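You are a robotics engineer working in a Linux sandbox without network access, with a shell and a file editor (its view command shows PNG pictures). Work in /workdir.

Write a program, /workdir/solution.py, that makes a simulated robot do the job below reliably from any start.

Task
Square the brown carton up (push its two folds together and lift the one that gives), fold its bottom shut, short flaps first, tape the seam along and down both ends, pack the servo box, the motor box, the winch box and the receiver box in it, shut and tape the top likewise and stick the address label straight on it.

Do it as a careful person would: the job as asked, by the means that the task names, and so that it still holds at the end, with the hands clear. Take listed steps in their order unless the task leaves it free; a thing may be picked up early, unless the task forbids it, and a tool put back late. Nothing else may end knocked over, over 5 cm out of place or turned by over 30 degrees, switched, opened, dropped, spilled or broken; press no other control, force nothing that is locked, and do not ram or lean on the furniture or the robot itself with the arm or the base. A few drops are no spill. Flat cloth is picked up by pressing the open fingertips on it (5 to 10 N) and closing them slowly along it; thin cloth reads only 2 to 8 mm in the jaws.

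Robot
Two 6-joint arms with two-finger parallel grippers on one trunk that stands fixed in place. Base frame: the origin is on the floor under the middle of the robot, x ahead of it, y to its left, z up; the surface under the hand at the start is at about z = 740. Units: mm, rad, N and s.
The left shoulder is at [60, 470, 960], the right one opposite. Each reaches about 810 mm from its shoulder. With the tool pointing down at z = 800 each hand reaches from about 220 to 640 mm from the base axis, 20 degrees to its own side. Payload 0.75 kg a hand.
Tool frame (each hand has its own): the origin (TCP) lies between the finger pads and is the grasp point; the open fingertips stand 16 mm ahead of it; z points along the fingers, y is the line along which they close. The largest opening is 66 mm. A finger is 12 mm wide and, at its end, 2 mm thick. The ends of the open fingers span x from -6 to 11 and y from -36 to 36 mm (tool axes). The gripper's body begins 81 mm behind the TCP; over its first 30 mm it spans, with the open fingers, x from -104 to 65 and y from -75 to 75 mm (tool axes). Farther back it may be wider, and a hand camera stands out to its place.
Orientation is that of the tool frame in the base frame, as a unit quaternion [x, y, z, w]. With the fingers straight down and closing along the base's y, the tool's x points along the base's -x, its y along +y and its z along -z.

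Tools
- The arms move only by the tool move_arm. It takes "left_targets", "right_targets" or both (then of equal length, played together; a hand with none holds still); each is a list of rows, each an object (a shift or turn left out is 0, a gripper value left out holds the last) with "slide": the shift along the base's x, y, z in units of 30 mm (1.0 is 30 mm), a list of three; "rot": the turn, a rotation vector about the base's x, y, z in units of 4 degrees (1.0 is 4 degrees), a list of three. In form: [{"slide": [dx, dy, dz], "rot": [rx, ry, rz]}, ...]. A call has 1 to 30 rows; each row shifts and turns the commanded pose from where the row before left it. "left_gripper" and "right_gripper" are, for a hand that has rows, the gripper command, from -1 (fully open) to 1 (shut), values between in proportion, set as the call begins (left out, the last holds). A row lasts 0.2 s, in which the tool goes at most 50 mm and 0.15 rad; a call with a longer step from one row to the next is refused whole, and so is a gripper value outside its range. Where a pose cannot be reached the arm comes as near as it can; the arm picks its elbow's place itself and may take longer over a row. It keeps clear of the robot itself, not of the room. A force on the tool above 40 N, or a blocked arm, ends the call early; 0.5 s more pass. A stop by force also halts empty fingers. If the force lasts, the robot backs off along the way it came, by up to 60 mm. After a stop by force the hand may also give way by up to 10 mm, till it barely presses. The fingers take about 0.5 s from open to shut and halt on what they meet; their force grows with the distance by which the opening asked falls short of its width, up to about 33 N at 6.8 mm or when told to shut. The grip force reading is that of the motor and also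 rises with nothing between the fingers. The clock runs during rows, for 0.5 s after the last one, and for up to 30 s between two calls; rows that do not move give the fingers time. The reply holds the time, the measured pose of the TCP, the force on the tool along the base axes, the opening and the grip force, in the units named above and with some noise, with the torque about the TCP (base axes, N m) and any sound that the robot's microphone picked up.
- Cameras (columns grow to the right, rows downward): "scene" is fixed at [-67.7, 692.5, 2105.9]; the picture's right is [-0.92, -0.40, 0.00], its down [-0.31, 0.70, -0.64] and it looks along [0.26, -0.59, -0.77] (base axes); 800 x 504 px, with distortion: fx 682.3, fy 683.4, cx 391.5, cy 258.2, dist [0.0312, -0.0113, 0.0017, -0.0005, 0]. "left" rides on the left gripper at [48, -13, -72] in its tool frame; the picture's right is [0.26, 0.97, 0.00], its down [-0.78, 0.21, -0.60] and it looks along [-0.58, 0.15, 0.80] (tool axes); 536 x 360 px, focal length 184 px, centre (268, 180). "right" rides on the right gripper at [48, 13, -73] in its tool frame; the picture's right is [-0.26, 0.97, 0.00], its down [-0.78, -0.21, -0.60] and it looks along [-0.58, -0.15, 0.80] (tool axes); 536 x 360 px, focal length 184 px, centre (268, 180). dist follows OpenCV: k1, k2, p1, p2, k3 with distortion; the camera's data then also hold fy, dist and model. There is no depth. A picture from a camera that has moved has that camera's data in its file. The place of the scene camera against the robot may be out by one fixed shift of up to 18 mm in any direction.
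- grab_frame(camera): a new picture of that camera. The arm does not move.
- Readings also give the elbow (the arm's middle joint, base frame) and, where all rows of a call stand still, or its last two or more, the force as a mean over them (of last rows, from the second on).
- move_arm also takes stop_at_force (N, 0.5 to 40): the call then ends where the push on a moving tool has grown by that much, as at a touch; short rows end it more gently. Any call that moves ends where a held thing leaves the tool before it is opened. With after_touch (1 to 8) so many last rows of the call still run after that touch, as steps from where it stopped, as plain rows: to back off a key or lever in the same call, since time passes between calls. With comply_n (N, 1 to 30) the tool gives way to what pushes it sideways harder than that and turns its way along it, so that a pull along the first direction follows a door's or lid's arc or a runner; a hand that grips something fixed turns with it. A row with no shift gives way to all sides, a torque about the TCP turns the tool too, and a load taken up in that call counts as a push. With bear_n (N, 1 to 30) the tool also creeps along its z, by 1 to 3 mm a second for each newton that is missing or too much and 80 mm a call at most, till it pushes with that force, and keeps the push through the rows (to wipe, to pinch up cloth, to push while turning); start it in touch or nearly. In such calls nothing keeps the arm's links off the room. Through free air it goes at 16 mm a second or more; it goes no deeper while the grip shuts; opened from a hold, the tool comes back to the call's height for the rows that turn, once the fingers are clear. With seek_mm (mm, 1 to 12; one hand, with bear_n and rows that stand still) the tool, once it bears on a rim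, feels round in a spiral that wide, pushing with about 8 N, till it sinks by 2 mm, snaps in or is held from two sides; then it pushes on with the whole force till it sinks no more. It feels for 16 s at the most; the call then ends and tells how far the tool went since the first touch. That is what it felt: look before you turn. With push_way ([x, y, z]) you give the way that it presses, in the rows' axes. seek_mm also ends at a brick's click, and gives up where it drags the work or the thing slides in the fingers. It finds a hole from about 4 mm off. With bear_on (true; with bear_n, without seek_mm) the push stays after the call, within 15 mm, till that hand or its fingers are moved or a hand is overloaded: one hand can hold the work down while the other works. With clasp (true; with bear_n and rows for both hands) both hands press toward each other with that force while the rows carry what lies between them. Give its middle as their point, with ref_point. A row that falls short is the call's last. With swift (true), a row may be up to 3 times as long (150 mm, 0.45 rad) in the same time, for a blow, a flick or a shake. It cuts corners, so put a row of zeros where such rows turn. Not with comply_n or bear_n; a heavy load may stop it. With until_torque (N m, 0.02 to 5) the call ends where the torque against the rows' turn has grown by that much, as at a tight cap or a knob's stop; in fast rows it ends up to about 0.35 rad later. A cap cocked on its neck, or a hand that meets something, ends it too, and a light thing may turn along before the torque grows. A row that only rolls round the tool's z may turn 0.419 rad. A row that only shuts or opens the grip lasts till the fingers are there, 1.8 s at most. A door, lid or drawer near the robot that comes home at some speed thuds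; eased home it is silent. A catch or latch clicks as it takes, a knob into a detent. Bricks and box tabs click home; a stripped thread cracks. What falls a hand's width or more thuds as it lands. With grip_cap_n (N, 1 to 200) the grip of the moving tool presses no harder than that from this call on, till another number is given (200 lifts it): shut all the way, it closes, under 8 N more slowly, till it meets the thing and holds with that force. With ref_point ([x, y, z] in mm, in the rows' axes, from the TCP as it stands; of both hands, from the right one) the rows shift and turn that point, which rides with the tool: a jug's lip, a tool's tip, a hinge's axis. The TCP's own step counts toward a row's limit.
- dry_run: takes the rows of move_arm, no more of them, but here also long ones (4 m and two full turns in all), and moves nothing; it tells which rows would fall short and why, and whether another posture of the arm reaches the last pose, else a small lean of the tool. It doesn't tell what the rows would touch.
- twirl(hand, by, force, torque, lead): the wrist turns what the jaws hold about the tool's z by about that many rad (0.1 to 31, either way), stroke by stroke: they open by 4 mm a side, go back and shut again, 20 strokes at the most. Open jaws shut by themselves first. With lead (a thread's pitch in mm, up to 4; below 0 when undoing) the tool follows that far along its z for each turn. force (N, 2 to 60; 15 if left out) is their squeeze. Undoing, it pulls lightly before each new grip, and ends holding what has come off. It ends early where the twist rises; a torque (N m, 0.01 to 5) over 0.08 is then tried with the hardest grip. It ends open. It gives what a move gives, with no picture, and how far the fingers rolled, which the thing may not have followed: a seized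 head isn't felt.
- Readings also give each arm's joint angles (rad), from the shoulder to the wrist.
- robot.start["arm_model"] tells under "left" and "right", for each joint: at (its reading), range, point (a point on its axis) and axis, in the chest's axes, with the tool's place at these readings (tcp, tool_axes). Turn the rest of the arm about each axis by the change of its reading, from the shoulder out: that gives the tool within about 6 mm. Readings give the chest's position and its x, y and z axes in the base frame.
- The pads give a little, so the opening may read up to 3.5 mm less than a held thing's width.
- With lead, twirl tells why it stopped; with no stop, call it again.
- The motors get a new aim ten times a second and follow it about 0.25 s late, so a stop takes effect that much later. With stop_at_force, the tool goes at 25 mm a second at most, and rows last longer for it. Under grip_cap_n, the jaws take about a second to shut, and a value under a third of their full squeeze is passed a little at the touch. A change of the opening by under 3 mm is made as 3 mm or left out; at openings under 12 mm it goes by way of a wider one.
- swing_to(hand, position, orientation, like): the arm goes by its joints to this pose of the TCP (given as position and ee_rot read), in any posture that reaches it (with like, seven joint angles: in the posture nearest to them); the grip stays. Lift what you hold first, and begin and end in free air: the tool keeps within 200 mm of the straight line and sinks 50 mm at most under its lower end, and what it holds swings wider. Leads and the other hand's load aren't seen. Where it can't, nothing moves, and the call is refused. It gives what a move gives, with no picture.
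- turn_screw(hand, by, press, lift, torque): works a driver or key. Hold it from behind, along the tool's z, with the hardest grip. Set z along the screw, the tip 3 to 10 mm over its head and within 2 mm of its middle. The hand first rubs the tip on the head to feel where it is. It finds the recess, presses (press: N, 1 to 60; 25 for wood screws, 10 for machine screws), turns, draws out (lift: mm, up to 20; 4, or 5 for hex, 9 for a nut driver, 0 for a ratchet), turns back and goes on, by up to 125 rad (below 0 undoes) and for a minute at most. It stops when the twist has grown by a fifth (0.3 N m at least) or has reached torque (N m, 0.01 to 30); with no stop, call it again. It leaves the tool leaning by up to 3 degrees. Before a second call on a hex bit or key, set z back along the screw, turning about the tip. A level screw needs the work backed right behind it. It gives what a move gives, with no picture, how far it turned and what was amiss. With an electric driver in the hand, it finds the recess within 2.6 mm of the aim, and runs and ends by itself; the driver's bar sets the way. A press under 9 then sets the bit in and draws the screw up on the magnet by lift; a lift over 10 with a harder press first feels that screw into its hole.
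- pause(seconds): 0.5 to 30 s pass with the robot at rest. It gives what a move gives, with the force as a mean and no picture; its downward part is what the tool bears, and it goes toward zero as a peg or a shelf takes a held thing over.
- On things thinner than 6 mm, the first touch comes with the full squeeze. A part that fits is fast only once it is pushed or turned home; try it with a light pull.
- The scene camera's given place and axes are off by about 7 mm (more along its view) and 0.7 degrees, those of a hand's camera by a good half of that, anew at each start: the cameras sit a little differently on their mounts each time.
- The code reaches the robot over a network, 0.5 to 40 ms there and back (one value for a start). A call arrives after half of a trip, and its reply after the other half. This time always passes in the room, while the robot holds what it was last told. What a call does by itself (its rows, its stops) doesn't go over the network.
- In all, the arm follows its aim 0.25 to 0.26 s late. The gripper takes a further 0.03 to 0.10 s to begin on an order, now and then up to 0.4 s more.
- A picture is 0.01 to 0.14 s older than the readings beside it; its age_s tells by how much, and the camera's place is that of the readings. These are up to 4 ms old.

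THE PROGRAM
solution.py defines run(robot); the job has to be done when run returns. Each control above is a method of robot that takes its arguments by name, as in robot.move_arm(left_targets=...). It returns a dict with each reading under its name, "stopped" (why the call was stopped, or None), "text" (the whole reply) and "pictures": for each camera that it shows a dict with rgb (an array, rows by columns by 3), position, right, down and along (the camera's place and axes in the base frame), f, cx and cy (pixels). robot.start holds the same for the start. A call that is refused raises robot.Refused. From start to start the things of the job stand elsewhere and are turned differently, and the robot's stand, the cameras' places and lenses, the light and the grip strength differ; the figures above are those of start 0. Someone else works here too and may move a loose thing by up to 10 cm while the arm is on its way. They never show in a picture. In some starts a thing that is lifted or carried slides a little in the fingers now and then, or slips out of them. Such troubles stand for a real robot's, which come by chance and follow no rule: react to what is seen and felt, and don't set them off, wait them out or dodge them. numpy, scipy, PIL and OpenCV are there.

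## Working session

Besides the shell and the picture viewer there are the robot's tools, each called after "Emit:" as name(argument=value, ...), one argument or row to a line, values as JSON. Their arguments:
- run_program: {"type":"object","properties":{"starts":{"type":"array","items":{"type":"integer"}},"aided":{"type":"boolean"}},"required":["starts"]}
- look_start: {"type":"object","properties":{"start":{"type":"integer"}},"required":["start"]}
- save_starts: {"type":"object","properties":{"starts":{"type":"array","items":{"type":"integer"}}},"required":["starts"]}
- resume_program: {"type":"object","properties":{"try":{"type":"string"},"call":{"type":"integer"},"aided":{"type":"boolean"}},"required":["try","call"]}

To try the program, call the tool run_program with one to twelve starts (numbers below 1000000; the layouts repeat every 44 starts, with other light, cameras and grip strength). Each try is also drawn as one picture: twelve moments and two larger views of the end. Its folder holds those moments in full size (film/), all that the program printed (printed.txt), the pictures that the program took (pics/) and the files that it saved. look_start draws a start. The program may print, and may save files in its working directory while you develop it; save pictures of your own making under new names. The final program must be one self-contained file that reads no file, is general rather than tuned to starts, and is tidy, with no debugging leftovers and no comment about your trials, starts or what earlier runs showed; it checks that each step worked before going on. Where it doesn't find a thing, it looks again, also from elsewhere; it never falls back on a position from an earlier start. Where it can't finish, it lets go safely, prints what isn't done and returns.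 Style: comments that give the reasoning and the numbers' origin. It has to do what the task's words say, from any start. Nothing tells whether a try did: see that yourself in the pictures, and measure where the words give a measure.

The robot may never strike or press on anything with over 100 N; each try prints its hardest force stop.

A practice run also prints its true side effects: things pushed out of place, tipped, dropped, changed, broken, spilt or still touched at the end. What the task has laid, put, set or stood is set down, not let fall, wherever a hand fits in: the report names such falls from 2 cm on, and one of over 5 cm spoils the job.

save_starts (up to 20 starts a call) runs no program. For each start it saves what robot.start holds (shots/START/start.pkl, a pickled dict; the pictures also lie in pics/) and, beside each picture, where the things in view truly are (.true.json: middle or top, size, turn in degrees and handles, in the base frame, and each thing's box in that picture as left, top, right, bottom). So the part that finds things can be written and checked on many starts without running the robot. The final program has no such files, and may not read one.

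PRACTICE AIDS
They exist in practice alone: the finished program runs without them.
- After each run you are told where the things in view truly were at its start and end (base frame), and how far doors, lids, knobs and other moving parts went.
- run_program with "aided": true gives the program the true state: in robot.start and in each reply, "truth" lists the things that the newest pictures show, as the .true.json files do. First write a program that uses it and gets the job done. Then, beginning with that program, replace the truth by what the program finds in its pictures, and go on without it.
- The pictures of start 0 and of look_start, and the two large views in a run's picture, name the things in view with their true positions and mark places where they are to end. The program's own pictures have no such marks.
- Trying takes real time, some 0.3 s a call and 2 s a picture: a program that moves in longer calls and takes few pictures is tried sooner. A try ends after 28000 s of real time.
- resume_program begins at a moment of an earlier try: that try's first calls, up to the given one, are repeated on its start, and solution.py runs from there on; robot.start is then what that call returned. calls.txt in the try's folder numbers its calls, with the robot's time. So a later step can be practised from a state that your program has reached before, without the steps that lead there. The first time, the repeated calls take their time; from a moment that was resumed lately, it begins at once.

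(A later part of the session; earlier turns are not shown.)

```bash
cd /workdir; sed -n 520,965p src/p8_steps.py
```

```text
def return_gun(job):
    take_gun(job)
    put_gun_back(job)


def aimed(job, angle, x, z):
    """The tool's pose with the roller at (x, z) of the rim, and the gun pointing `angle` down from the seam."""
    K = job.carton.rim
    return placed(ROLLER, K.R @ ry(angle * RAD) @ rx(np.pi / 2), K([x, 0, z])) @ job.held['tape gun'][1].inv()


def tape_plan(job):
    way = [aimed(job, *stop) for stop in ((130, END + 45, -66), (130, END + 28, -66), (130, END, TOP), (86, 100, TOP),
                                          (86, -END, TOP), (30, -END, 0), (30, -END, -45))]
    plan = job.plan(job.right, [way[:2]], beyond=way[2:])
    if min(abs(q[4]) for q in job.right.traced(plan.posture, between(way)) or [[0] * 6]) < 0.25:
        raise Trouble('the wrist would come straight along the seam')
    return plan


def twist_of(pried):
    """By how many degrees the gun is twisted in the jaws, when its handle has pried them so much further open."""
    return np.interp(pried, (0, 0.8, 2.9, 6.5), (0, 4.5, 12, 22))


def run_tape(job, plan):
    """One strip: up the right end, along the seam and down the left end. A stop is the gun's angle and the roller's x and z."""
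    body, left, right = job.body, job.left, job.right
    plain, aside, deeper = right.width, 0, 0

    def roll(stop, twist=0, depth=0, **options):
        """Gives what was heard. The push takes the soft arm off the seam by some 10 mm, which is made up for."""
        nonlocal aside
        K, pose = job.carton.rim, aimed(job, *stop)
        pose = Pose(pose.p + K.R @ vec(depth, -aside, 0), turn(-twist * RAD * K.R[:, 1]) @ pose.R)
        body.push(right, [pose] * options.pop('rows', 1), **options)
        aside = np.clip(aside + K.local(job.pose('tape gun')(ROLLER))[1], -16, 16)
        return body.reply.get('heard', '')

    def on_top(x, rows=1):
        """The tape takes from about 4 N on."""
        if twist_of(right.width - plain) > 8:
            raise Trouble('the roller has jammed')
        roll((86, x, TOP), rows=rows, step=7, bear_n=5.5, push_way=[0, 0, -1])

    def on_end(side, angle, z, twist=TWIST):
        """Sideways the joints' friction hides the push. But held aslant, the gun twists in the jaws like a spring, which sets it.

        A degree of twist is 2 mm at the roller.
        """
        nonlocal deeper
        heard = roll((angle, side * END, z), -side * twist, -side * deeper, step=3)
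        deeper = np.clip(deeper + 1.5 * (twist - twist_of(right.width - plain)), -8, 16)
        return heard

    def free(*stops):
        nonlocal aside, deeper
        right.lag, aside, deeper = np.zeros(6), 0, 3
        for stop in stops:
            body.carry(right, [aimed(job, *stop)], step=5, within=3)

    job.enter(plan)
    views = [job.see(camera) for camera in ('scene', 'left', 'right')]
    job.track('carton', views, 4)
    job.track('tape gun', views, 8)
    free((128, END + 3, -66))
    job.unchecked = True
    for z in (-70, -70, -40, -8):
        on_end(1, 126, z)
    # The roller has to be well over the edge before it is pressed down, or it drops behind it and jams.
    free((126, END + 6, -2), (116, END + 3, TOP + 10), (86, END - 31, TOP + 7))
    # The push builds up slowly, so the roller first stands.
    on_top(END - 31, 8)
    for x in (65, 20, -20):
        on_top(x)

    # The tape now holds the flaps. The left hand makes way, and holds the carton beside the seam.
    job.lift_off(left)
    pin_down(job, job.carton.rim, ((-70, 62), (-50, 62)), leans((-60, -75, -90), (45, 55, 65), (0, 180), job.carton.rim.R))
    for x in (-70, 14 - END):
        on_top(x)
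    # The push has left the arm's aim some 18 mm inside the card, which is taken back first.
    body.carry(right, [right.pose.shifted(Z * 18)], within=None, step=7)
    free((70, 8 - END, TOP + 6), (45, -END - 4, TOP), (35, -END - 3, -6))
    # The roller stands till tape is heard to come off the roll.
    for twist in TWIST + vec(0, 0, 3, 6):
        if 'rip' in on_end(-1, 36, -10, twist):
            break
    for z in (-30, -48):
        on_end(-1, 36, z, twist)
    # Tipped forward, the gun brings its blade on to the tape.
    for angle in (48, 54, 60, 66):
        if 'snap' in on_end(-1, angle, -50):
            break
    free((58, -END - 30, -46), (58, -END - 40, 30))
    body.carry(right, [aimed(job, 75, -END - 40, 110)], step=15)
    job.lift_off(left)
    retreat(body, left, Z * 35)


def pin_down(job, top, spots, axes=None):
    """The left fingertips press on one of these spots of a level face, and stay there.

    They lie side by side; one under the other, the lower one's thin end would dig into the card.
    """
    job.body.hands({job.left: 0})
    paths = [[placed(TIP, R, top([x, y, z])) for z in (35, 7)] for x, y in spots
             for R in axes or leans((-55, -80, -105), (40, 52, 64), (0, 180))]
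    job.body.go(job.left, job.reach(job.left, paths, job.everything(), []).path[1], step=8, within=2)
    job.bear(job.left, 20)


def tape_shows(job, view):
    """For three spots down each end and twelve along the seam: whether the view shows tape on them."""
    spots = [(side * (LONG + CARD) / 2, z) for side in (-1, 1) for z in (-12, -26, -40)] + [(x, CARD) for x in range(-110, 111, 20)]
    points = job.carton.rim([[(x, y, z) for y in (-12, 12, -40, 40)] for x, z in spots])
    pixels, depth = view.pixels(points), view.camera().local(points)[..., 2]
    clear = (np.abs(view.cast(job.things(), pixels.reshape(-1, 2))[0].reshape(depth.shape) - depth) < 12) & (sampled(view.clear, pixels) > 0.99)
    looks = sampled(cv2.blur(view.image, (3, 3)), pixels)
    orange, light = tint(looks).sum(-1), looks[..., 0]
    # Tape is more orange than the card beside it by 0.2 to 0.7, bare card by under 0.06. Only tape glares.
    return clear.all(1) & ((orange[:, :2].min(1) - orange[:, 2:].mean(1) > 0.12) | (light[:, :2].min(1) > 1.15 * light[:, 2:].max(1)))


def check_tape(job):
    """The hands look at the ends and the seam till tape has shown all along."""
    K, shown, before = job.carton.rim, np.zeros(18, bool), job.carton
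    job.carton = before.folded(dict.fromkeys(before.upper_flaps, np.pi / 2))
    job.taped.add(before.up)
    seam, end, askance = (40, 0, (15, 30), 0), (115, -15, (45, 55), 20), (115, -15, (40, 60), 45)
    # Half in the glare of a lamp, tape looks like card; so there are more views than it mostly takes.
    for arm, (x, z, tilts, aside) in zip((job.left, job.left, job.right, job.right, job.left, job.right),
                                         (seam, end, end, seam, askance, askance)):
        inward = K.yaw / RAD + 180 * (arm is job.right) - aside
        try:
            view = job.look(arm, K([-arm.side * x, 0, z]), (inward - 15, inward, inward + 15), tilts, (210, 270), gaze=10)
        except Trouble:
            continue
        job.track('carton', [view], 3)
        shown |= tape_shows(job, view)
        if shown.all():
            break
    job.unchecked = False
    # A gap in the strip is two spots long at the least; a single one may have been hidden.
    if shown[:6].all() and shown[6:].sum() > 10:
        job.sealed.add(before.up)
    elif shown[6:].sum() < 6:
        job.taped.remove(before.up)
        job.carton = before


def shut_and_tape(job):
    fold_shut(job)
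    for attempt in range(3):
        try:
            take_gun(job)
            plan = tape_plan(job)
            break
        except Trouble:
            if attempt == 2:
                raise
            let_go(job, job.right)
    run_tape(job, plan)
    put_gun_back(job)


# ---------------------------------------------------------------- turning the carton over

@patient
def slide_shut(job, place, yaw):
    """Both open hands clasp the shut carton's ends and take it along the table."""
    body = job.body
    line = job.carton.rim @ Pose((0, 0, -26))
    end = Pose(vec(*place, line.p[2]), rz(yaw - np.pi / 2))
    way = [line.toward(end, t) for t in (0, 0.33, 0.67, 1)]
    body.hands({arm: OPEN for arm in body.arms})
    plans = []
    for arm in body.arms:
        side, options = -arm.side, []
        for face, tilt, aslant in product((1, -1), (80, 70, 60, 50), (0, 18)):
            R = rx(side * aslant * RAD) @ ry(-side * tilt * RAD) @ frame(-side * X, y=face * Y)
            tool = placed(TIP, R, (side * (LONG / 2 + 10), 0, 0))
            off = tool.shifted(X * side * 14)
            options.append([way[0] @ off @ Pose((0, 0, -35)), way[0] @ off] + [step @ tool for step in way] + [end @ off])
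        plans.append(job.reach(arm, options))
    paths = dict(zip(body.arms, job.confirm('carton', *plans)))
    body.move({arm: path[1:3] for arm, path in paths.items()}, step=8)
    if body.move({arm: path[2:3] * 8 + path[3:-1] for arm, path in paths.items()}, step=12, press=body.arms, clasp=True, bear_n=3):
        raise Trouble('the hands were stopped while they held the carton')
    job.carton = job.carton.moved(end @ line.inv())
    for arm in body.arms:
        arm.lag = np.zeros(6)
    body.move({arm: path[-1:] for arm, path in paths.items()}, step=6)
    for arm in body.arms:
        retreat(body, arm, -60 * arm.pose.R[:, 2])


@patient
def lay_down(job, place):
    """Takes the near flap that the carton stands on by its right end, and lays the carton on its far wall.

    No other part of the shut carton fits the jaws. The inner finger pushes the short flap aside
    and wedges between the two, so the carton is pinned down while it goes in and comes out.
    """
    body, left, right = job.body, job.left, job.right
    carton = job.carton
    K = carton.rim
    edge = vec(*K([0, WIDE / 2 + CARD / 2, 0])[:2], TABLE)
    paths = []
    for yaw, tilt in product((5, -5, 15), (24, 30)):
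        way = tumbled(carton, edge, K.R[:, 1], place, yaw * RAD, ((5, 0.05), (20, 0.25), (45, 0.6), (70, 0.9), (90, 1)))
        grip = Pose(vec(*K([LONG / 2 - 8, -WIDE / 2, 0])[:2], TABLE + 42), K.R @ ry(-tilt * RAD) @ frame(-X, x=-Z))
        held = [step.pose @ carton.pose.inv() @ grip for step in way]
        paths.append([grip @ Pose((0, 0, -60)), grip @ Pose((0, 0, -40)), grip] + held + [held[-1] @ Pose((0, 0, -60))])
    body.hands({right: 34})
    plan = job.reach(right, paths)
    path, = job.confirm('carton', plan)
    pin_down(job, job.carton.rim, [(-85, -62)])
    body.go(right, path[1], step=10, within=2)
    body.go(right, path[2], step=4, within=3)
    pinch_flaps(job, right)
    job.lift_off(left)
    retreat(body, left, vec(-20, 150, 90))
    job.carton = job.carton.moved(path[-2] @ path[2].inv())
    body.carry(right, path[3:-1], within=None, step=10)
    pin_down(job, Pose(job.carton.middle + Z * (WIDE + CARD) / 2, rz(job.carton.yaw)), [(-25, 85)])
    body.grip(right, 16)
    body.go(right, path[-1], step=6)
    job.lift_off(left)
    retreat(body, left, vec(-20, 190, 110))


# ---------------------------------------------------------------- packing

def height(box):
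    return 2 * np.abs(box.pose.R[2]) @ box.half


def box_grips(box, slants):
    """Tool poses on a box, in its own frame. A slant leans the fingers toward the camera, about the jaws' line."""
    up = np.argmax(np.abs(box.pose.R[2]))
    point = box.pose.p + Z * max(box.half[up] - 14, 20 - box.half[up])
    return [box.pose.inv() @ Pose(point, frame(-Z, y=way * box.pose.R[:, k]) @ ry(slant * RAD))
            for k in range(3) if k != up and box.half[k] < 27 for way in (1, -1) for slant in slants]


def from_above(pose):
    return [pose.shifted(Z * 55), pose]


def free_slot(job):
    """The top of the lower of two stacks, in the rim's frame. The hand fits in only along the carton's middle line."""
    slots = [vec(54, 0, CARD - HIGH), vec(-54, 0, CARD - HIGH)]
    for name in job.packed:
        x, _, z = job.carton.rim.local(job.pose(name).p) + Z * height(job.block(name)) / 2
        if z > slots[int(x < 0)][2]:
            slots[int(x < 0)] = vec(np.sign(x) * np.clip(abs(x), 44, 64), 0, z)
    return min(slots, key=lambda slot: round(slot[2]))


def into_carton(job, box, grip):
    """The ways in which the hand can bring a box to its slot: along its fingers, with its back toward the middle."""
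    K, slot, hand = job.carton.rim, free_slot(job), box.pose @ grip
    under = Pose(box.pose.p - Z * height(box) / 2, frame(Z, y=hand.R[:, 1]))
    ends = [K @ Pose(slot, rz(flip)) @ under.inv() @ hand for flip in (0, np.pi)]
    return [[end.shifted(Z * 205 - K.R[:, 0] * slot[0] * 0.7), end] for end in ends]


def ease(plans):
    """How comfortable plans are, in mm of clearance; a nearly stretched arm or wrist counts as tight."""
    return min(min(plan.room, 3 + min(map(plan.arm.slack, plan.path)) / 8, 30 * abs(plan.posture[4])) for plan in plans)


def packing_plans(job, name, box):
    """The right hand's way to a box and from there into the carton."""
    others = job.room(without=[name]) + job.carton.blocks()

    def plans(grip):
        return (job.plan(job.right, [from_above(box.pose @ grip)], others, []),
                job.plan(job.right, into_carton(job, box, grip), job.everything(), [], enough=8))

    return max(possible(plans, box_grips(box, (8, 15, 22, -24, -32))), key=ease)


def relay_plans(job, name):
    """The left hand's way to a box and from there to a spot where the right hand can take it."""
    box, board = job.block(name), job.block('board')
    others = job.room(without=[name]) + job.carton.blocks()
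    long = box.pose.R[:, np.argmax(box.half * (np.abs(box.pose.R[2]) < 0.5))]
    R = rz(np.arctan(long[0] / long[1])) @ box.pose.R

    def plans(y):
        spot = vec(job.home['board'].p[0] - 60, y, TABLE)
        outside = np.max(np.abs(board.pose.local(spot)[:2]) - board.half[:2])
        there = Block(Pose(spot + Z * (height(box) / 2 + height(board) * (outside < 0)), R), 2 * box.half)
        if -25 < outside < 45 or any(np.linalg.norm((job.pose(n).p - spot)[:2]) < 85 for n in GOODS if n != name):
            raise Trouble('there is no free spot for the %s' % name)
        onward = ease(packing_plans(job, name, there))
        both = max(possible(lambda grip: [job.plan(job.left, [from_above(b.pose @ grip)], others, []) for b in (box, there)],
                            box_grips(box, (0, 18, 32, -18, -32, -45))), key=ease)
        return min(onward, ease(both)) - abs(y) / 200, both

    return max(possible(plans, np.arange(-125, 101, 25)), key=lambda found: found[0])[1]


def put_box_back(job, name):
    arm, pose = job.held[name]
    grip = job.origin[name] @ pose.inv()
    travel(job.body, arm, grip.shifted(Z * 55), job.everything(), margin=15, within=2)
    set_box_down(job, name, grip.shifted(Z * 55), grip)


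def set_box_down(job, name, above, end):
    body, arm = job.body, job.held[name][0]
    body.carry(arm, [end.toward(above, 0.5)], step=12)
    body.carry(arm, [end.shifted(Z * 6)], step=10)
    job.touch(arm)
    job.leave(name)
    body.grip(arm, min(OPEN, arm.width + 15))
    arm.lag = np.zeros(6)
    body.go(arm, end.toward(above, 0.5), above, step=12)


def carry_box(job, name, take, put):
    """Picks a box up and sets it down, along two planned paths."""
    body, arm, box = job.body, take.arm, job.block(name)
    if put.room < -job.leeway:
        raise Trouble('there is no room to put the %s down' % name)
    width = 2 * np.abs(take.path[1].R[:, 1] @ box.pose.R) @ box.half
    (above, grip), = job.confirm(name, job.enter(take))
    body.go(arm, grip, step=10, within=2)
    if abs(body.grip(arm, width - 7) - width) > 6:
        raise Trouble('the %s is not in the jaws' % name)
    job.origin[name] = job.pose(name)
    job.take(name, arm, np.array([[0, 0, 0, np.linalg.norm(box.half) - 6]]), take.path[1].inv() @ box.pose)
    body.carry(arm, [above], step=10)
    job.enter(put)
    above, end = job.confirm('carton', put)[0] if arm is job.right else put.path
    job.track(name, job.glance(name), 3)
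    set_box_down(job, name, above, end)


@patient
def pack_box(job, name):
    """What the right hand cannot reach with ease, the left one first brings nearer."""
    job.body.hands({arm: OPEN for arm in job.body.arms})
    try:
        plans = packing_plans(job, name, job.block(name))
    except Trouble:
        plans = None
    if plans and ease(plans) > (6 if name in job.origin else 9.5) - 2 * job.leeway:
        carry_box(job, name, *plans)
    else:
        job.park(job.right)
        carry_box(job, name, *relay_plans(job, name))
        retreat(job.body, job.left, vec(-20, 170, 130))


# ---------------------------------------------------------------- the label

LABEL = SIZES['label'][0]
BITE = 14.0      # how far the fingertips reach over the label's end
LABEL_BALLS = np.array([(x, y, -x / 6, 11) for x in (20, 60, 100) for y in (-30, 0, 30)])


def label_place(job):
    """The middle of the left top flap, along the seam."""
    return job.carton.rim @ Pose((0, WIDE / 4, CARD))


def laying(job, grip):
    """The way down, for a hand's pose on the label's near end. The far end lands first and then stays where it is."""
    third, slope, poses = LABEL / 3, 32 * RAD, []
    for droop, above in ((46, 25), (46, 0), (30, 0), (15, 0), (0, 0)):
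        near = third * (2 * ry(droop * RAD) + ry(slope)) @ -X + (LABEL / 2, 0, above)
        poses.append(label_place(job) @ Pose(near, ry(slope)) @ grip)
    return poses


@patient
def take_label(job):
    """Pinches the end that stands out of the feeder, and draws the label off."""
    body, left, feeder = job.body, job.left, job.pose('feeder')

    def plans(grip):
        low, shut = (feeder @ Pose((x - LABEL / 2, 0, z), ry(25 * RAD)) @ grip for x, z in ((1, 6), (3, 16)))
        take = [low.shifted(-feeder.R[:, 0] * 40), low, shut, shut.shifted(feeder.R @ vec(-100, 0, 70))]
        return job.plan(left, [take], job.everything(), []), job.plan(left, [laying(job, grip)]), grip

    grips = [placed(TIP, R, (BITE, 0, 0)) for R in leans((0, 12, -45, -36), [90], (90, 270))]
    take, _, grip = max(possible(plans, grips), key=lambda found: ease(found[:2]))
    body.hands({left: 22})
    path, = job.confirm('feeder', job.enter(take))
    body.go(left, path[1], step=6, within=1.5)
    body.go(left, path[2], step=3, grips={left: 0}, rest=3)
    job.take('loose label', left, LABEL_BALLS, grip.inv())
    body.go(left, path[3], step=6)


@patient
def stick_label(job):
    """The right fingertips stick the label's far end down, the left hand lets go, and the rest is pressed on."""
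    body, left, right = job.body, job.left, job.right

    def hover():
        return job.reach(left, [laying(job, job.held['loose label'][1].inv())])

    job.confirm('carton', hover())
    # The label is too thin to be felt in the jaws, and the left camera sees only its edge.
    views = [job.look(right, label_place(job)([0, 0, 50]), (110, 140, 170), (25, 45), (200, 260)), job.see('scene')]
    job.track('carton', views, 3)
    match = job.track('loose label', views, 4)
    if match.shown > 25 and match.part < 0.2:
        job.forget('loose label')
        raise Trouble('the label is not in the jaws')
    path, K = hover().path, label_place(job)
    body.go(left, path[1], step=5, within=1.5)
    body.go(left, *path[2:], step=4, within=1.5)
    job.forget('loose label')
    job.packed['label'] = job.carton.pose.inv() @ K
    body.hands({right: 0})
    press_label(job, 1)
    body.go(left, path[-1].shifted(Z * 5), step=2, grips={left: 13}, rest=3)
    body.go(left, path[-1].shifted(K.R @ vec(-30, 0, 9)), step=4)
    retreat(body, left, K.R @ vec(-30, 0, 60), vec(0, 120, 60))
    press_on(job, (0, -1))


def press_label(job, third):
    """Leaves the right fingertips pressing on one of the label's thirds."""
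    spot = job.pose('label') @ Pose((third * LABEL / 3, 0, 0))
    plan = job.reach(job.right, [[placed(TIP, R, spot([0, 0, z])) for z in (30, 5)]
                                 for R in leans((40, 70, 100), (0, 15, 30), (0, 90, 180, 270))])
    job.body.go(job.right, plan.path[1], step=8, within=2)
    job.bear(job.right, 8)


def press_on(job, thirds):
    job.body.hands({job.right: 0})
    for third in thirds:
        if job.right.bearing:
            job.lift_off(job.right)
        press_label(job, third)
    job.lift_off(job.right)
```

```bash
cd /workdir; cat src/p2_arm.py src/p9_run.py
```

```text
# ---------------------------------------------------------------- moving

class Trouble(Exception):
    """A step cannot be done or did not work."""


# The joints as fitted to their readings: springs that sag under the arm's weight, with a friction
# that lets them trail their aim, the more so the more they carry.
STIFF = vec(215, 215, 215, 80, 165, 80)      # N m a radian
WEIGHTS = vec(9.7, 3.8, 2.7)                 # N at elbow, wrist and tool
FRICTION, LOAD_FRICTION = vec(0.18, 0.69, 0.32, 0.16, 0.25, 0.21) * RAD, 0.41
ROWS = 30                                    # the most in one call
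OPEN = 66.0


@lru_cache(maxsize=None)
def hand_balls(width):
    """The gripper as balls (x, y, z, radius) in the tool frame, from its data and its pictures."""
    balls = []
    for s in (1, -1):
        for z, half_x, r, gap in ((14.5, 4, 1.5, 0), (8, 5, 3, 0), (-3, 7, 4.5, 1), (-14, 8, 6.5, 2),
                                  (-27, 10, 9, 3), (-42, 14, 11, 4), (-56, 17, 11, 5), (-70, 14, 11, 5)):
            balls += [(2 + x, s * (width / 2 + gap + r), z, r) for x in (-half_x, half_x)]
    balls += [(x, y, -91, 13) for x in (-12, 12) for y in np.linspace(-64, 64, 7)]       # rail
    balls += [(52, y, -82, 15) for y in (-12, 12)]                                       # camera
    balls += [(x, y, z, r) for x, z, r in ((-45, -128, 14), (-70, -128, 17), (-88, -118, 17), (-95, -107, 11))
              for y in (r - 25, 25 - r)]                                                 # its stalk
    balls += [(0, 0, z, 30) for z in (-125, -160, -195)]                                 # wrist
    return np.array(balls, float)


class Arm(Links):
    def __init__(self, hand):
        super().__init__(hand)
        self.told = Links(hand)        # the arm as the robot takes it to be
        self.offset = np.zeros(6)      # true joint angle minus its reading
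        self.lag = np.zeros(6)         # aim minus reading, but for the sag
        self.goal = None               # the true pose last asked for
        self.asked = OPEN              # the opening last asked for
        self.load = None               # balls round what it holds, in the tool frame
        self.bearing = False           # whether it was left pressing down

    def correct(self, errors):
        """Takes in the errors of its six readings (degrees) and of its shoulder's pose."""
        self.offset, self.shoulder = errors[:6] * RAD, self.told.shoulder @ nudge(errors[6:])
        return self

    def holding(self, balls=None, pose=Pose()):
        """The arm as it stands now, bare or with the balls of a thing at a pose in its tool frame."""
        arm = copy(self)
        arm.load = None if balls is None else np.column_stack([pose(balls[:, :3]), balls[:, 3]])
        return arm

    def read(self, reply):
        self.q = np.array(reply[self.hand + '_joint angles'])[[0, 1, 3, 4, 5, 6]]
        self.width = reply[self.hand + '_gripper_width']

    @property
    def joints(self):
        return self.q + self.offset

    @property
    def pose(self):
        return self.forward(self.joints)

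    def balls(self, q=None):
        """Hand, load and links as balls in the base frame."""
        tool, elbow, wrist = self.chain(self.joints if q is None else q)
        own = hand_balls(round(self.width))
        own = own if self.load is None else np.vstack([own, self.load])
        t = np.linspace(0.1, 1, 7)[:, None]
        links = np.vstack([wrist + t * (elbow - wrist), elbow + t[:5] * (self.shoulder.p - elbow)])
        return np.vstack([np.column_stack([tool(own[:, :3]), own[:, 3]]), np.column_stack([links, [42.0] * len(links)])])

    def sag(self, q):
        """How far the arm's weight takes each joint past its aim."""
        def energy(q):
            tool, elbow, wrist = self.chain(q)
            return WEIGHTS @ (elbow[2], wrist[2], tool.p[2]) / 1000

        return (energy(q) - np.array([energy(q + 1e-4 * e) for e in np.eye(6)])) / 1e-4 / STIFF

    def lead(self, lag, q):
        """The part of a lag that friction accounts for. A little too small a lead converges; too large a one would hunt."""
        most = 0.9 * (FRICTION + LOAD_FRICTION * np.abs(self.sag(q)))
        return np.clip(lag, -most, most)

    def braced(self, pose, force, standing=False):
        """What to ask of the soft arm so that it is at `pose` while its tips push with `force`.

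        While the arm stands, friction carries the load on its three pitch joints.
        """
        q = self.follow(pose, self.joints)
        give = self.jacobian(q) @ force / 1000 / STIFF
        return self.forward(q + give * (vec(1, 0, 0, 1, 0, 1) if standing else 1))


class Body:
    """Both arms, commanded in true poses."""

    def __init__(self, robot):
        self.robot = robot
        self.left, self.right = self.arms = Arm('left'), Arm('right')
        self.take(robot.start)
        for arm in self.arms:
            arm.goal = arm.pose

    def take(self, reply):
        self.reply = reply
        for arm in self.arms:
            arm.read(reply)

    def call(self, control, **arguments):
        try:
            self.take(getattr(self.robot, control)(**arguments))
        except self.robot.Refused as refusal:
            raise Trouble('the robot refused a move (%s)' % refusal)

    def other(self, arm):
        return self.right if arm is self.left else self.left

    def play(self, tracks, press=(), unled=(), grips=None, rest=0, **options):
        """Runs one pose or posture a row for each arm in `tracks`; tells why it stopped, or None.

        The aim is raised by the sag, and led by the friction in the way that each joint moves.
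        An arm in `press` is meant to be held back by something, so its lag is taken as real. For
        a free arm any lag beyond the friction is a drift or a load, and is made up for.
        """
        count = max(len(t) for t in tracks.values())
        for first in range(0, count, ROWS - rest):
            call, aims = dict(options), {}
            for arm, track in tracks.items():
                q, lag = arm.q, arm.lag
                before = arm.told.forward(q + lag - arm.sag(q))
                rows = []
                for k in range(first, min(first + ROWS - rest, count)):
                    to = track[min(k, len(track) - 1)]
                    arm.goal = to if isinstance(to, Pose) else arm.forward(to)
                    step = (arm.follow(to, q + arm.offset) if isinstance(to, Pose) else to) - arm.offset - q
                    q = q + step
                    lag = arm.lead(lag + 8 * step, q) * (arm not in unled)
                    aim = arm.told.forward(q + lag - arm.sag(q))
                    slide, rot = aim.p - before.p, turn_of(aim.R @ before.R.T)
                    # A row may go 50 mm and 0.15 rad; what is left over goes into the next one.
                    part = min(1, 49 / (np.linalg.norm(slide) + 1e-9), 0.147 / (np.linalg.norm(rot) + 1e-9))
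                    before = before.toward(aim, part)
                    rows.append({'slide': (part * slide / 30).tolist(), 'rot': (part * rot / (4 * RAD)).tolist()})
                aims[arm] = arm.told.follow(before, q)
                call[arm.hand + '_targets'] = rows + [{'slide': [0, 0, 0]}] * rest
            for arm, width in (grips or {}).items():
                arm.asked = width
                call[arm.hand + '_gripper'] = float(np.clip(1 - 2 * width / OPEN, -1, 1))
            self.call('move_arm', **call)
            stopped = self.reply['stopped']
            for arm, aim in aims.items():
                lag = aim - arm.q + arm.sag(arm.q)
                arm.lag = lag if arm in press else arm.lead(lag, arm.q)
                if stopped:      # the robot then aims at where it is
                    arm.goal, arm.lag = arm.pose, arm.sag(arm.q)
            if stopped:
                return stopped
        return None

    def move(self, paths, step=30.0, **options):
        """Straight pieces through the given poses, the arms keeping time with each other."""
        tracks = {arm: [] for arm in paths}
        at = {arm: arm.goal if arm in options.get('press', ()) else arm.pose for arm in paths}
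        for k in range(max(len(p) for p in paths.values())):
            to = {arm: path[min(k, len(path) - 1)] for arm, path in paths.items()}
            gaps = [at[arm].gap(to[arm]) for arm in paths]
            n = int(np.ceil(max(1, *[max(d / step, a / min(0.12, step / 150)) for d, a in gaps])))
            for arm in paths:
                tracks[arm] += [at[arm].toward(to[arm], (i + 1) / n) for i in range(n)]
            at = to
        return self.play(tracks, **options)

    def go(self, arm, *path, within=None, **options):
        """Moves one arm; with `within` it then corrects till it is that near (mm)."""
        stopped = self.move({arm: path}, **options)
        for _ in range(4 if within else 0):
            d, a = arm.pose.gap(path[-1])
            if stopped or (d < within and a < within / 150):
                break
            stopped = self.move({arm: [path[-1]]})
        return stopped

    def carry(self, arm, path, within=2, **options):
        """Moves a hand that holds something."""
        if self.go(arm, *path, within=within, **options):
            raise Trouble('the %s hand was stopped or lost its hold' % arm.hand)

    def push(self, arm, path, **options):
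        """Moves one arm against something that holds it back."""
        if self.move({arm: path}, press=[arm], **options):
            raise Trouble('the %s hand was stopped' % arm.hand)

    def turn_wrist_over(self, arm):
        """Next to a straight wrist the tool's poses do not tell its two rolls apart, so this goes by the joints."""
        q = arm.q * vec(1, 1, 1, 1, -1, 1)
        to = arm.told.forward(q)
        self.call('swing_to', hand=arm.hand, position=to.p.tolist(), orientation=Rot.from_matrix(to.R).as_quat().tolist(),
                  like=np.insert(q, 2, 0).tolist())
        arm.goal, arm.lag = arm.pose, q - arm.q + arm.sag(arm.q)
        if np.abs(q - arm.q).max() > 0.2:
            raise Trouble('the %s wrist does not turn over' % arm.hand)

    def hands(self, widths, **options):
        """Sets the openings while the arms stand still."""
        call = {}
        for arm, width in widths.items():
            if width != arm.asked or options:
                arm.asked = width
                call[arm.hand + '_targets'] = [{'slide': [0, 0, 0]}] * 3
                call[arm.hand + '_gripper'] = float(np.clip(1 - 2 * width / OPEN, -1, 1))
        if call:
            self.call('move_arm', **call, **options)

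    def grip(self, arm, width, **options):
        self.hands({arm: width}, **options)
        return arm.width

# ---------------------------------------------------------------- the whole job

def let_go(job, arm):
    """Frees a hand after a step that went wrong, and takes it back the way that its fingers point."""
    body, name = job.body, next((name for name, (holder, _) in job.held.items() if holder is arm), None)
    if arm.bearing:
        job.lift_off(arm)
    arm.lag = np.zeros(6)
    if name == 'loose label':      # it would stick wherever it was put
        return retreat(body, arm, Z * 50)
    if name and arm.width < max(10, arm.asked + 1.5):
        pose = job.pose(name)
        job.leave(name, Pose((*pose.p[:2], job.origin[name].p[2]), job.origin[name].R))
    if name in job.held:
        retreat(body, arm, Z * 120)
        put_box_back(job, name) if name in GOODS else put_gun_back(job)
    elif arm.pose.p[2] < TABLE + 300:
        if arm.width > arm.asked + 0.7:
            body.grip(arm, min(OPEN, arm.width + 20))
        retreat(body, arm, -55 * arm.pose.R[:, 2], Z * 70)


def free_hands(job):
    """Takes both hands out of the work and out of each other's way, as far as that can be done."""
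    for action, arm in product((let_go, Job.park), (job.right, job.left)):
        for _ in range(3):
            try:
                action(job, arm)
                break
            except Trouble:
                pass


def pursue(job, next_step):
    """Does the step that the state of things calls for, and looks again, till there is none."""
    tried = Counter()
    while max(tried.values(), default=0) < 9:
        step = next_step
        try:
            step, *args = next_step(job, tried) or [None]
            if not step:
                return
            step(job, *args)
            job.leeway = 3
        except Trouble as trouble:
            print('Once more, as %s.' % trouble)
            job.leeway += 1.5
            free_hands(job)
        tried[step] += 1
    raise Trouble('one of its steps fails again and again')


def surveying(job, tried):
    if not job.carton:
        return (Job.begin,)
    while job.unsure:
        job.find(job.unsure[-1])
        job.unsure.pop()
    job.home = dict(job.places)


def seen_carton(job):
    job.find('carton')
    return job.carton


def opening(job, tried):
    carton = seen_carton(job)
    if carton.shear < (6.5 if tried[open_carton] >= tried[crack_carton] else 4.2) * RAD:
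        return (crack_carton, *((21, 0), (23, -3), (18, 2), (26, 0))[tried[crack_carton] % 4])
    if not carton.up:
        return (open_carton,) if carton.shear < 40 * RAD else (tip_up, 'bottom', tipping_place(job), TURNING_YAW)


def shutting(job, tried):
    if 'tape gun' in job.origin:
        job.find('tape gun', [job.right])
        if not gun_at(job, job.origin['tape gun']) and tried[return_gun] < 3:
            return (return_gun,)
        del job.origin['tape gun']
    carton, place = seen_carton(job), work_place(job)
    if not carton.up:
        return (tip_up, 'top', place, WORK_YAW) if job.taped else opening(job, tried)
    if job.unchecked:
        return (check_tape,)
    if carton.up in job.sealed:
        return None
    if carton.up in job.taped and tried[check_tape] > 3:      # a fifth strip would not do what four have not done
        return print('The tape on the carton\'s %s could not be seen to be whole.' % carton.up)
    folds = [carton.fold(flap) for flap in carton.upper_flaps]
    if max(folds[2:]) > 22:
        return (shut_and_tape,) if carton.near(place, WORK_YAW, 28, 8) or tried[slide_shut] > 2 else (slide_shut, place, WORK_YAW)
    if not job.taped and (max(folds[:2]) < 15 or carton.shear < 76 * RAD):
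        return square_up if carton.near(place, WORK_YAW, 60, 25) else shift_carton, place, WORK_YAW
    if carton.near(place, WORK_YAW, *((20, 6) if tried[shift_carton] < 3 else (30, 9))):
        return (shut_and_tape,)
    return shift_carton, place, WORK_YAW


def turning_over(job, tried):
    carton, place = seen_carton(job), turning_place(job)
    if carton.up == 'bottom':
        return (lay_down, place + (15, 0)) if carton.near(place, TURNING_YAW, 30, 10) else (slide_shut, place, TURNING_YAW)
    if not carton.up:
        return tip_up, 'top', packing_place(job), PACKING_YAW
    if not carton.near(packing_place(job), PACKING_YAW, 25, 10):
        return shift_carton, packing_place(job), PACKING_YAW


def packing(name):
    def next_step(job, tried):
        job.find(name)
        if job.carton.encloses(job.pose(name).p):
            job.packed[name] = job.carton.pose.inv() @ job.places.pop(name)
        else:
            return pack_box, name
    return next_step


def labelling(job, tried):
    carton, place = seen_carton(job), work_place(job)
    if 'loose label' in job.held:
        return (stick_label,)
    if 'label' not in job.packed:
        if not carton.near(place, WORK_YAW, *((15, 6) if tried[take_label] else (35, 14))) and tried[slide_shut] < 3:
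            return slide_shut, place, WORK_YAW
        job.find('feeder')
        return (take_label,)
    K = label_place(job)
    views = [job.look(job.right, K.p, (60, 100, 140), (10, 30), (220, 280)), job.see('scene')]
    job.track('carton', views, 3)
    # A part that still stands up does not show where it would lie.
    if job.track('label', views).part < 0.85 and tried[press_on] < 2:
        return press_on, (1, 0, -1)
    off, askew = label_place(job).gap(job.pose('label'))
    print('The label lies %.0f mm from the middle of its flap and %.0f degrees from straight.' % (off, askew / RAD))


STAGES = ([('find the things', surveying), ('open the carton', opening), ('square it up, shut and tape its bottom', shutting),
           ('turn it over', turning_over)] + [('pack the ' + name, packing(name)) for name in GOODS]
          + [('shut and tape its top', shutting), ('stick the label on', labelling)])


def run(robot):
    job, stages = Job(robot), list(STAGES)
    try:
        while stages:
            pursue(job, stages[0][1])
            del stages[0]
    except Trouble as trouble:
        print('Stopped, as %s. Not done: %s.' % (trouble, '; '.join(what for what, _ in stages)))
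    free_hands(job)
    job.body.hands({arm: OPEN for arm in job.body.arms})
```

```bash
cd /workdir; awk '/^def run_tape/,/^def pin_down/' old/src_105/p8_steps.py; awk '/^def aimed/,/^def run_tape/' old/src_105/p8_steps.py; cat src/dv.py; cat wr.sh; cat dev.sh build.sh; tail -30 solution.py
```

```text
def run_tape(job, plan):
    """One strip: up the right end, along the seam and down the left end.

    A stop is the gun's angle and the roller's x and z. The gun twists in the jaws like a spring, so
    held aslant to the card it evens out the roller's push. The tape takes from about 4 N on.
    """
    body, left, right = job.body, job.left, job.right
    aside = 0

    def roll(way, force, *stops, step=7):
        """Gives what was heard. The push takes the soft arm off the seam by some 10 mm, which is made up for."""
        nonlocal aside
        K = job.carton.rim
        body.push(right, [aimed(job, *stop).shifted(-aside * K.R[:, 1]) for stop in stops], step=step,
                  bear_n=force, push_way=(K.R @ way).tolist())
        aside = np.clip(aside + K.local(job.pose('tape gun')(ROLLER))[1], -16, 16)
        return body.reply.get('heard', '')

    def free(way, *stops):
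        """Off the card. The push has left the arm's aim some 18 mm inside it, which is taken back first."""
        nonlocal aside
        right.lag, aside = np.zeros(6), 0
        body.carry(right, [right.pose.shifted(job.carton.rim.R @ way * -18)], within=None, step=7)
        for stop in stops:
            body.carry(right, [aimed(job, *stop)], step=7, within=3)

    job.enter(plan)
    views = [job.see(camera) for camera in ('scene', 'left', 'right')]
    job.track('carton', views, 4)
    job.track('tape gun', views, 8)
    body.carry(right, [aimed(job, 130, END + 28, -66), aimed(job, 130, END + 3, -66)], step=10)
    job.unchecked = True
    # The push builds up slowly, so the roller first stands for two seconds.
    roll(-X, 5, *[(130, END, -66)] * 10)
    roll(-X, 5, (130, END, 4), step=4)
    # The roller has to be well over the edge before it is pressed down, or it drops behind it and jams.
    free(-X, (120, END + 3, TOP + 4), (86, END - 31, TOP + 3))
    roll(-Z, 5.5, *[(86, END - 31, TOP)] * 7)
    for x in (65, 20, -20):
        roll(-Z, 5.5, (86, x, TOP))
    if right.width > 27:
        raise Trouble('the roller has jammed')

    # The tape now holds the flaps. The left hand makes way, and holds the carton beside the seam.
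    K = job.carton.rim
    job.lift_off(left)
    pin_down(job, K, ((-70, 62), (-50, 62)), leans((-60, -75, -90), (45, 55, 65), (0, 180), K.R))
    for x in (-70, 14 - END):
        roll(-Z, 5.5, (86, x, TOP))
    free(-Z, (70, 8 - END, TOP + 4), (45, -END - 4, TOP), (30, -END - 3, -2))
    # The twist takes the roller up to 25 mm lower than it is asked to go. It stands till tape is heard to come off the roll.
    for z in (-2, 2, 5):
        if 'rip' in roll(X, 5.5, *[(30, -END, z)] * 10):
            break
    roll(X, 5.5, (30, -END, -31), step=2.5)
    # Tipped forward, the gun brings its blade on to the tape.
    for angle in (40, 48, 54, 60, 66):
        if 'snap' in roll(X, 4, (angle, -END, -31), step=5):
            break
    free(X, (55, -END - 30, -38), (55, -END - 40, 40))
    body.carry(right, [aimed(job, 75, -END - 40, 110)], step=15)
    job.lift_off(left)
    retreat(body, left, Z * 35)


def pin_down(job, top, spots, axes=None):
def aimed(job, angle, x, z):
    """The tool's pose with the roller at (x, z) of the rim, and the gun pointing `angle` down from the seam."""
    K = job.carton.rim
    return placed(ROLLER, K.R @ ry(angle * RAD) @ rx(np.pi / 2), K([x, 0, z])) @ job.held['tape gun'][1].inv()


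def tape_plan(job):
    way = [aimed(job, *stop) for stop in ((130, END + 45, -66), (130, END + 28, -66), (130, END, TOP), (86, 100, TOP),
                                          (86, -END, TOP), (30, -END, 0), (30, -END, -45))]
    plan = job.plan(job.right, [way[:2]], beyond=way[2:])
    if min(abs(q[4]) for q in job.right.traced(plan.posture, between(way)) or [[0] * 6]) < 0.25:
        raise Trouble('the wrist would come straight along the seam')
    return plan


def run_tape(job, plan):
# drawing helpers for development
def draw(view,things,sought=None,scale=2,width=1.5,crop=None,tag=''):
    rgb=view.image@np.linalg.inv(CHANNELS).T; im=np.clip(rgb*120,0,255)[:,:,::-1].astype('u1').copy()
    im[view.clear==0]=im[view.clear==0]*0.8+vec(40,0,20)
    im=cv2.resize(im,None,fx=scale,fy=scale,interpolation=cv2.INTER_CUBIC)
    e=Edges(view,things,sought or things,5); miss,trust=e.match(np.zeros(len(e.at)),width)
    for a,t,pl in zip(e.at,trust,e.plain):
        c=((255,255,0) if pl else (0,255,0)) if t>.25 else ((255,0,255) if pl else (0,0,255))
        cv2.circle(im,tuple((((a+.5)*scale-.5)*16).astype(int)),14,c,-1,cv2.LINE_AA,4)
    if crop:
        m=(np.median(e.at,0) if len(e.at) else view.centre)*scale; H,W=im.shape[:2]
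        x=int(np.clip(m[0]-crop[0]/2,0,max(0,W-crop[0]))); y=int(np.clip(m[1]-crop[1]/2,0,max(0,H-crop[1]))); im=im[y:y+crop[1],x:x+crop[0]].copy()
    cv2.putText(im,str(tag),(4,14),0,.5,(0,255,255)); return im
def sheet(ims,cols,out='v/a.png'):
    H=max(m.shape[0] for m in ims);W=max(m.shape[1] for m in ims); O=np.zeros(((len(ims)+cols-1)//cols*H,cols*W,3),'u1')
    for i,m in enumerate(ims): O[i//cols*H:i//cols*H+m.shape[0],i%cols*W:i%cols*W+m.shape[1]]=m
    cv2.imwrite(out if out.startswith('/') else '/workdir/'+out,O)
def restore_at(robot,run,n):
    """the job as of the last track before call n, with the arms as they stand now"""
    rs=list(loads(rundir(run)+'/rec.pkl')); r=[r for r in rs if r[0] in('track','ck') and r[1]<=n][-1]; job=pickle.loads(r[5] if r[0]=='track' else r[3])
    for x in rs:
        if x[0]=='shot' and x[1]<=n: TR.update(x[5])
    job.body.robot=None; job.body.take(robot.start); job.body.robot=Spy(robot,n); job.body.job=job
    for a in job.body.arms: a.lag=np.zeros(6); a.goal=a.pose
    LOG[0]=open('log.txt','w'); REC[0]=open('rec.pkl','wb'); instrument(); return job
def true_roller(job,cams=('scene','left')):
    FRESH.clear()
    for c in cams: job.see(c)
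    t=FRESH.get('red tape gun'); c=tfit(FRESH); G=job.carton.rim.inv()@job.pose('tape gun')
    s=f'believed {I(G(ROLLER))} {np.arctan2(-G.R[2,0],G.R[0,0])/RAD:.0f}'
    if t:
        K=c.rim if c else job.carton.rim.shifted(-job.gauge); m,h=K.local(t['centre']),K.local(t['handles'][0]); d=m-h; a=np.arctan2(-d[2],d[0])+np.arctan2(17.6,94)
        x=vec(np.cos(a),0,-np.sin(a)); y=vec(np.sin(a),0,np.cos(a)); s+=f' true {I(m+141.5*x-50.5*y)} {a/RAD:.0f} side {d[1]:.0f} tilt {t["tilt"]}'+(f' carton {I(job.carton.rim.local(K.p+job.gauge))} {-job.carton.swing_to(c.yaw)/RAD:.0f}' if c else '')
    log(job.body.robot.n,s)
def watch_roller(job,pics=False):
    """logs the true roller after each move of run_tape"""
    f=Body.take
    def g(b,reply):
        f(b,reply); st=[x.name for x in traceback.extract_stack()]
        if 'run_tape' in st and 'travel' not in st and 'right_targets' in b.robot.args and 'tape gun' in job.held:
            log('   w%.1f'%job.right.width,'F',I(job.carton.rim.R.T@reply['right_wrist_force']),'line',[x.lineno for x in traceback.extract_stack() if x.name=='run_tape']); true_roller(job,('scene','right'))
    Body.take=g
cat runs/$1*/log.txt | awk '/^   w[0-9]/{printf "%s ", $0; next} {print}' | sed 's/ side [-0-9]* tilt [0-9]*//; s/believed/b/; s/carton \[/c[/' | cut -c1-150
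#!/bin/bash
cat > /workdir/solution.py <<F
import sys; sys.path.insert(0,'/workdir/src')
from lib import *
def run(robot):
    LIMIT[0]=${1:-5}; drive(robot)
F
#!/bin/bash
# concatenates the parts into one self-contained file
cd /workdir; out=${1:-solution.py}
cat src/head.txt src/p[0-9]*.py > $out
python -c "import ast,sys; ast.parse(open('$out').read())" && wc -l $out
import sys; sys.path.insert(0,'/workdir/src')
from lib import *
import lib
def run(robot):
    def before(job):
        watch_roller(job); lib.take_gun(job); lib.run_tape(job,tape_plan(job)); lib.put_gun_back(job)
    LIMIT[0]=1; drive(robot,0,0,resume=('104/7',209),before=before)
```

```bash
cd /workdir; bash wr.sh 107 | grep -v "^ *$" | tail -50; cat ed.py
```

```text
   w21.8 F [2,1,5] line [588] 270 b [91,1,28] 90 true [88,1,14] 90 c[1,-1,1] -0
   w21.8 F [2,-1,6] line [588] 273 b [92,1,28] 90 true [89,0,14] 90 c[1,-1,1] -0
   w21.8 F [-1,-2,6] line [588] 276 b [90,0,28] 91 true [83,0,13] 92 c[1,-1,1] -0
   w22.1 F [-1,-3,7] line [589] 279 b [91,2,27] 90 true [83,0,13] 92 c[1,-1,1] -0
   >>280 heard: rip
   w21.8 F [7,6,7] line [593] 282 b [72,-2,28] 84 true [68,-5,14] 85 c[1,-1,1] -0
   >>283 heard: rip
   w21.8 F [7,6,8] line [593] 285 b [29,1,27] 83 true [26,-3,13] 84 c[1,-1,1] -0
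   >>286 heard: rip
   w21.6 F [5,8,8] line [593] 288 b [-12,0,26] 84 true [-15,-4,14] 84 c[1,-1,1] -0
   >>296 heard: rip
   w21.6 F [4,7,8] line [600] 298 b [-59,2,27] 84 true [-61,-3,13] 84 c[1,0,1] -0
   >>299 heard: rip, rip
   w21.6 F [2,6,11] line [600] 301 b [-112,1,27] 84 true [-115,-3,14] 84 c[1,0,1] -0
   w21.8 F [0,1,-10] line [601] 304 b [-122,-8,24] 85 true [-126,-4,11] 86 c[1,0,1] -0
   w22.1 F [2,-10,-4] line [601] 307 b [-132,-4,14] 71 true [-135,0,0] 72 c[1,0,1] -1
   w22.1 F [-2,-4,-5] line [601] 310 b [-128,1,18] 69 true [-132,2,5] 71 c[1,0,1] -0
   w22.1 F [6,-9,-3] line [601] 313 b [-139,-1,14] 45 true [-137,2,1] 47 c[1,0,1] -1
   w22.1 F [2,-1,1] line [601] 316 b [-139,0,-3] 33 true [-135,1,-16] 35 c[1,0,1] -1
   >>317 heard: rip
   w30.2 F [-14,8,-10] line [605] 319 b [-94,2,27] 19 true [-134,2,-46] 44 c[1,0,1] -1
   w30.7 F [-10,1,2] line [608] 322 b [-82,0,21] 17 true [-135,8,-56] 42 c[13,4,1] -4
   w30.9 F [-12,0,3] line [608] 325 b [-81,1,3] 17 true [-136,7,-75] 43 c[13,4,1] -4
   w30.9 F [-13,8,-7] line [611] 328 b [-72,2,-1] 27 true [-141,7,-70] 52 c[17,5,1] -4
   w30.9 F [-15,7,-3] line [611] 331 b [-71,0,-4] 34 true [-150,6,-67] 60 c[18,5,1] -4
   w30.7 F [-12,7,-4] line [611] 334 b [-72,0,-10] 41 true [-159,4,-64] 67 c[18,5,1] -4
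   w30.7 F [-13,7,-1] line [611] 337 b [-73,1,-13] 47 true [-165,4,-60] 73 c[17,5,1] -4
   w29.4 F [0,-8,2] line [613] 340 b [-77,-4,-15] 46 true [-160,2,-60] 69 c[17,5,1] -4
   w27.0 F [5,-10,-1] line [613] 343 b [-96,-5,-15] 38 true [-153,10,-64] 56 c[17,5,1] -4
   w27.0 F [1,0,-9] line [613] 346 b [-102,-1,-11] 37 true [-162,13,-61] 56 c[17,5,1] -4
   w26.8 F [1,2,-13] line [613] 349 b [-126,1,54] 42 true [-184,15,10] 59 c[17,5,1] -4
   w26.8 F [-1,2,-12] line [613] 352 b [-123,-1,60] 41 true [-183,13,14] 60 c[17,5,1] -4
   >>353 heard: snap
   w23.4 F [-3,2,-10] line [614] 355 b [-176,2,110] 75 true [-215,14,89] 82 c[17,5,1] -4
   w23.4 F [-6,12,-2] line [614] 358 b [-178,1,116] 76 true [-217,12,94] 83 c[17,5,1] -4
   w23.4 F [-1,2,-2] line [614] 361 b [-176,0,112] 75 true [-215,11,89] 82 c[17,5,1] -4
   w23.4 F [3,-9,-7] line [614] 364 b [-176,-1,111] 75 true [-217,11,90] 83 c[17,5,1] -4
369 t477 put_gun_back
  371 track gun sr 131/48%/3.3! [289,-57,1188] y-34 held[46,-18,-4][-1,5,0] | err[0,-4,24] y-12
     right room 0 (73, 60, -83) slack 156 q5 -1.5
  379 track gun slr 230/36%/4.6! [523,-561,949] y-25 held[46,-18,-4][-1,5,0] | err[-26,-25,24] y-33
     right room 0 (73, 60, -83) slack 156 q5 -1.5
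387 t507 check_tape
  390 track carton l 115/83%/1.9 b[439,-153,876] y59 W89 fb90 lb90 bb90 rb90 | err[-4,3,-1] y-1 W1 
  392 track carton l 97/98%/1.7 b[441,-153,876] y60 W89 fb90 lb90 bb90 rb90 | err[-2,2,-1] y0 W0 
  395 track carton r 100/99%/1.8 b[441,-155,876] y61 W89 fb90 lb90 bb90 rb90 | err[-2,0,-1] y1 W0 
  397 track carton r 157/86%/1.6 b[443,-157,876] y60 W88 fb90 lb90 bb90 rb90 | err[0,-2,-1] y-0 W-0 
  399 track carton l 95/98%/2.0 b[442,-155,876] y60 W89 fb90 lb90 bb90 rb90 | err[-1,0,-1] y0 W0 
sealed {'bottom'}
DONE 4 min cpu 8
# sub(file, old, new): exact, unique replacement; between(file, start, end, new): replace from start up to (not including) end
def sub(f,a,b):
    f='/workdir/src/'+[x for x in __import__('os').listdir('/workdir/src') if x.startswith(f) and x.endswith('.py')][0]; s=open(f).read()
    assert s.count(a)==1,(f,s.count(a),a[:60]); open(f,'w').write(s.replace(a,b))
def cut(f,a,z,b):
    f='/workdir/src/'+[x for x in __import__('os').listdir('/workdir/src') if x.startswith(f) and x.endswith('.py')][0]; s=open(f).read()
    assert s.count(a)==1,(f,s.count(a),a[:60]); i=s.index(a); j=s.index(z,i+1) if z else len(s); open(f,'w').write(s[:i]+b+s[j:])
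```

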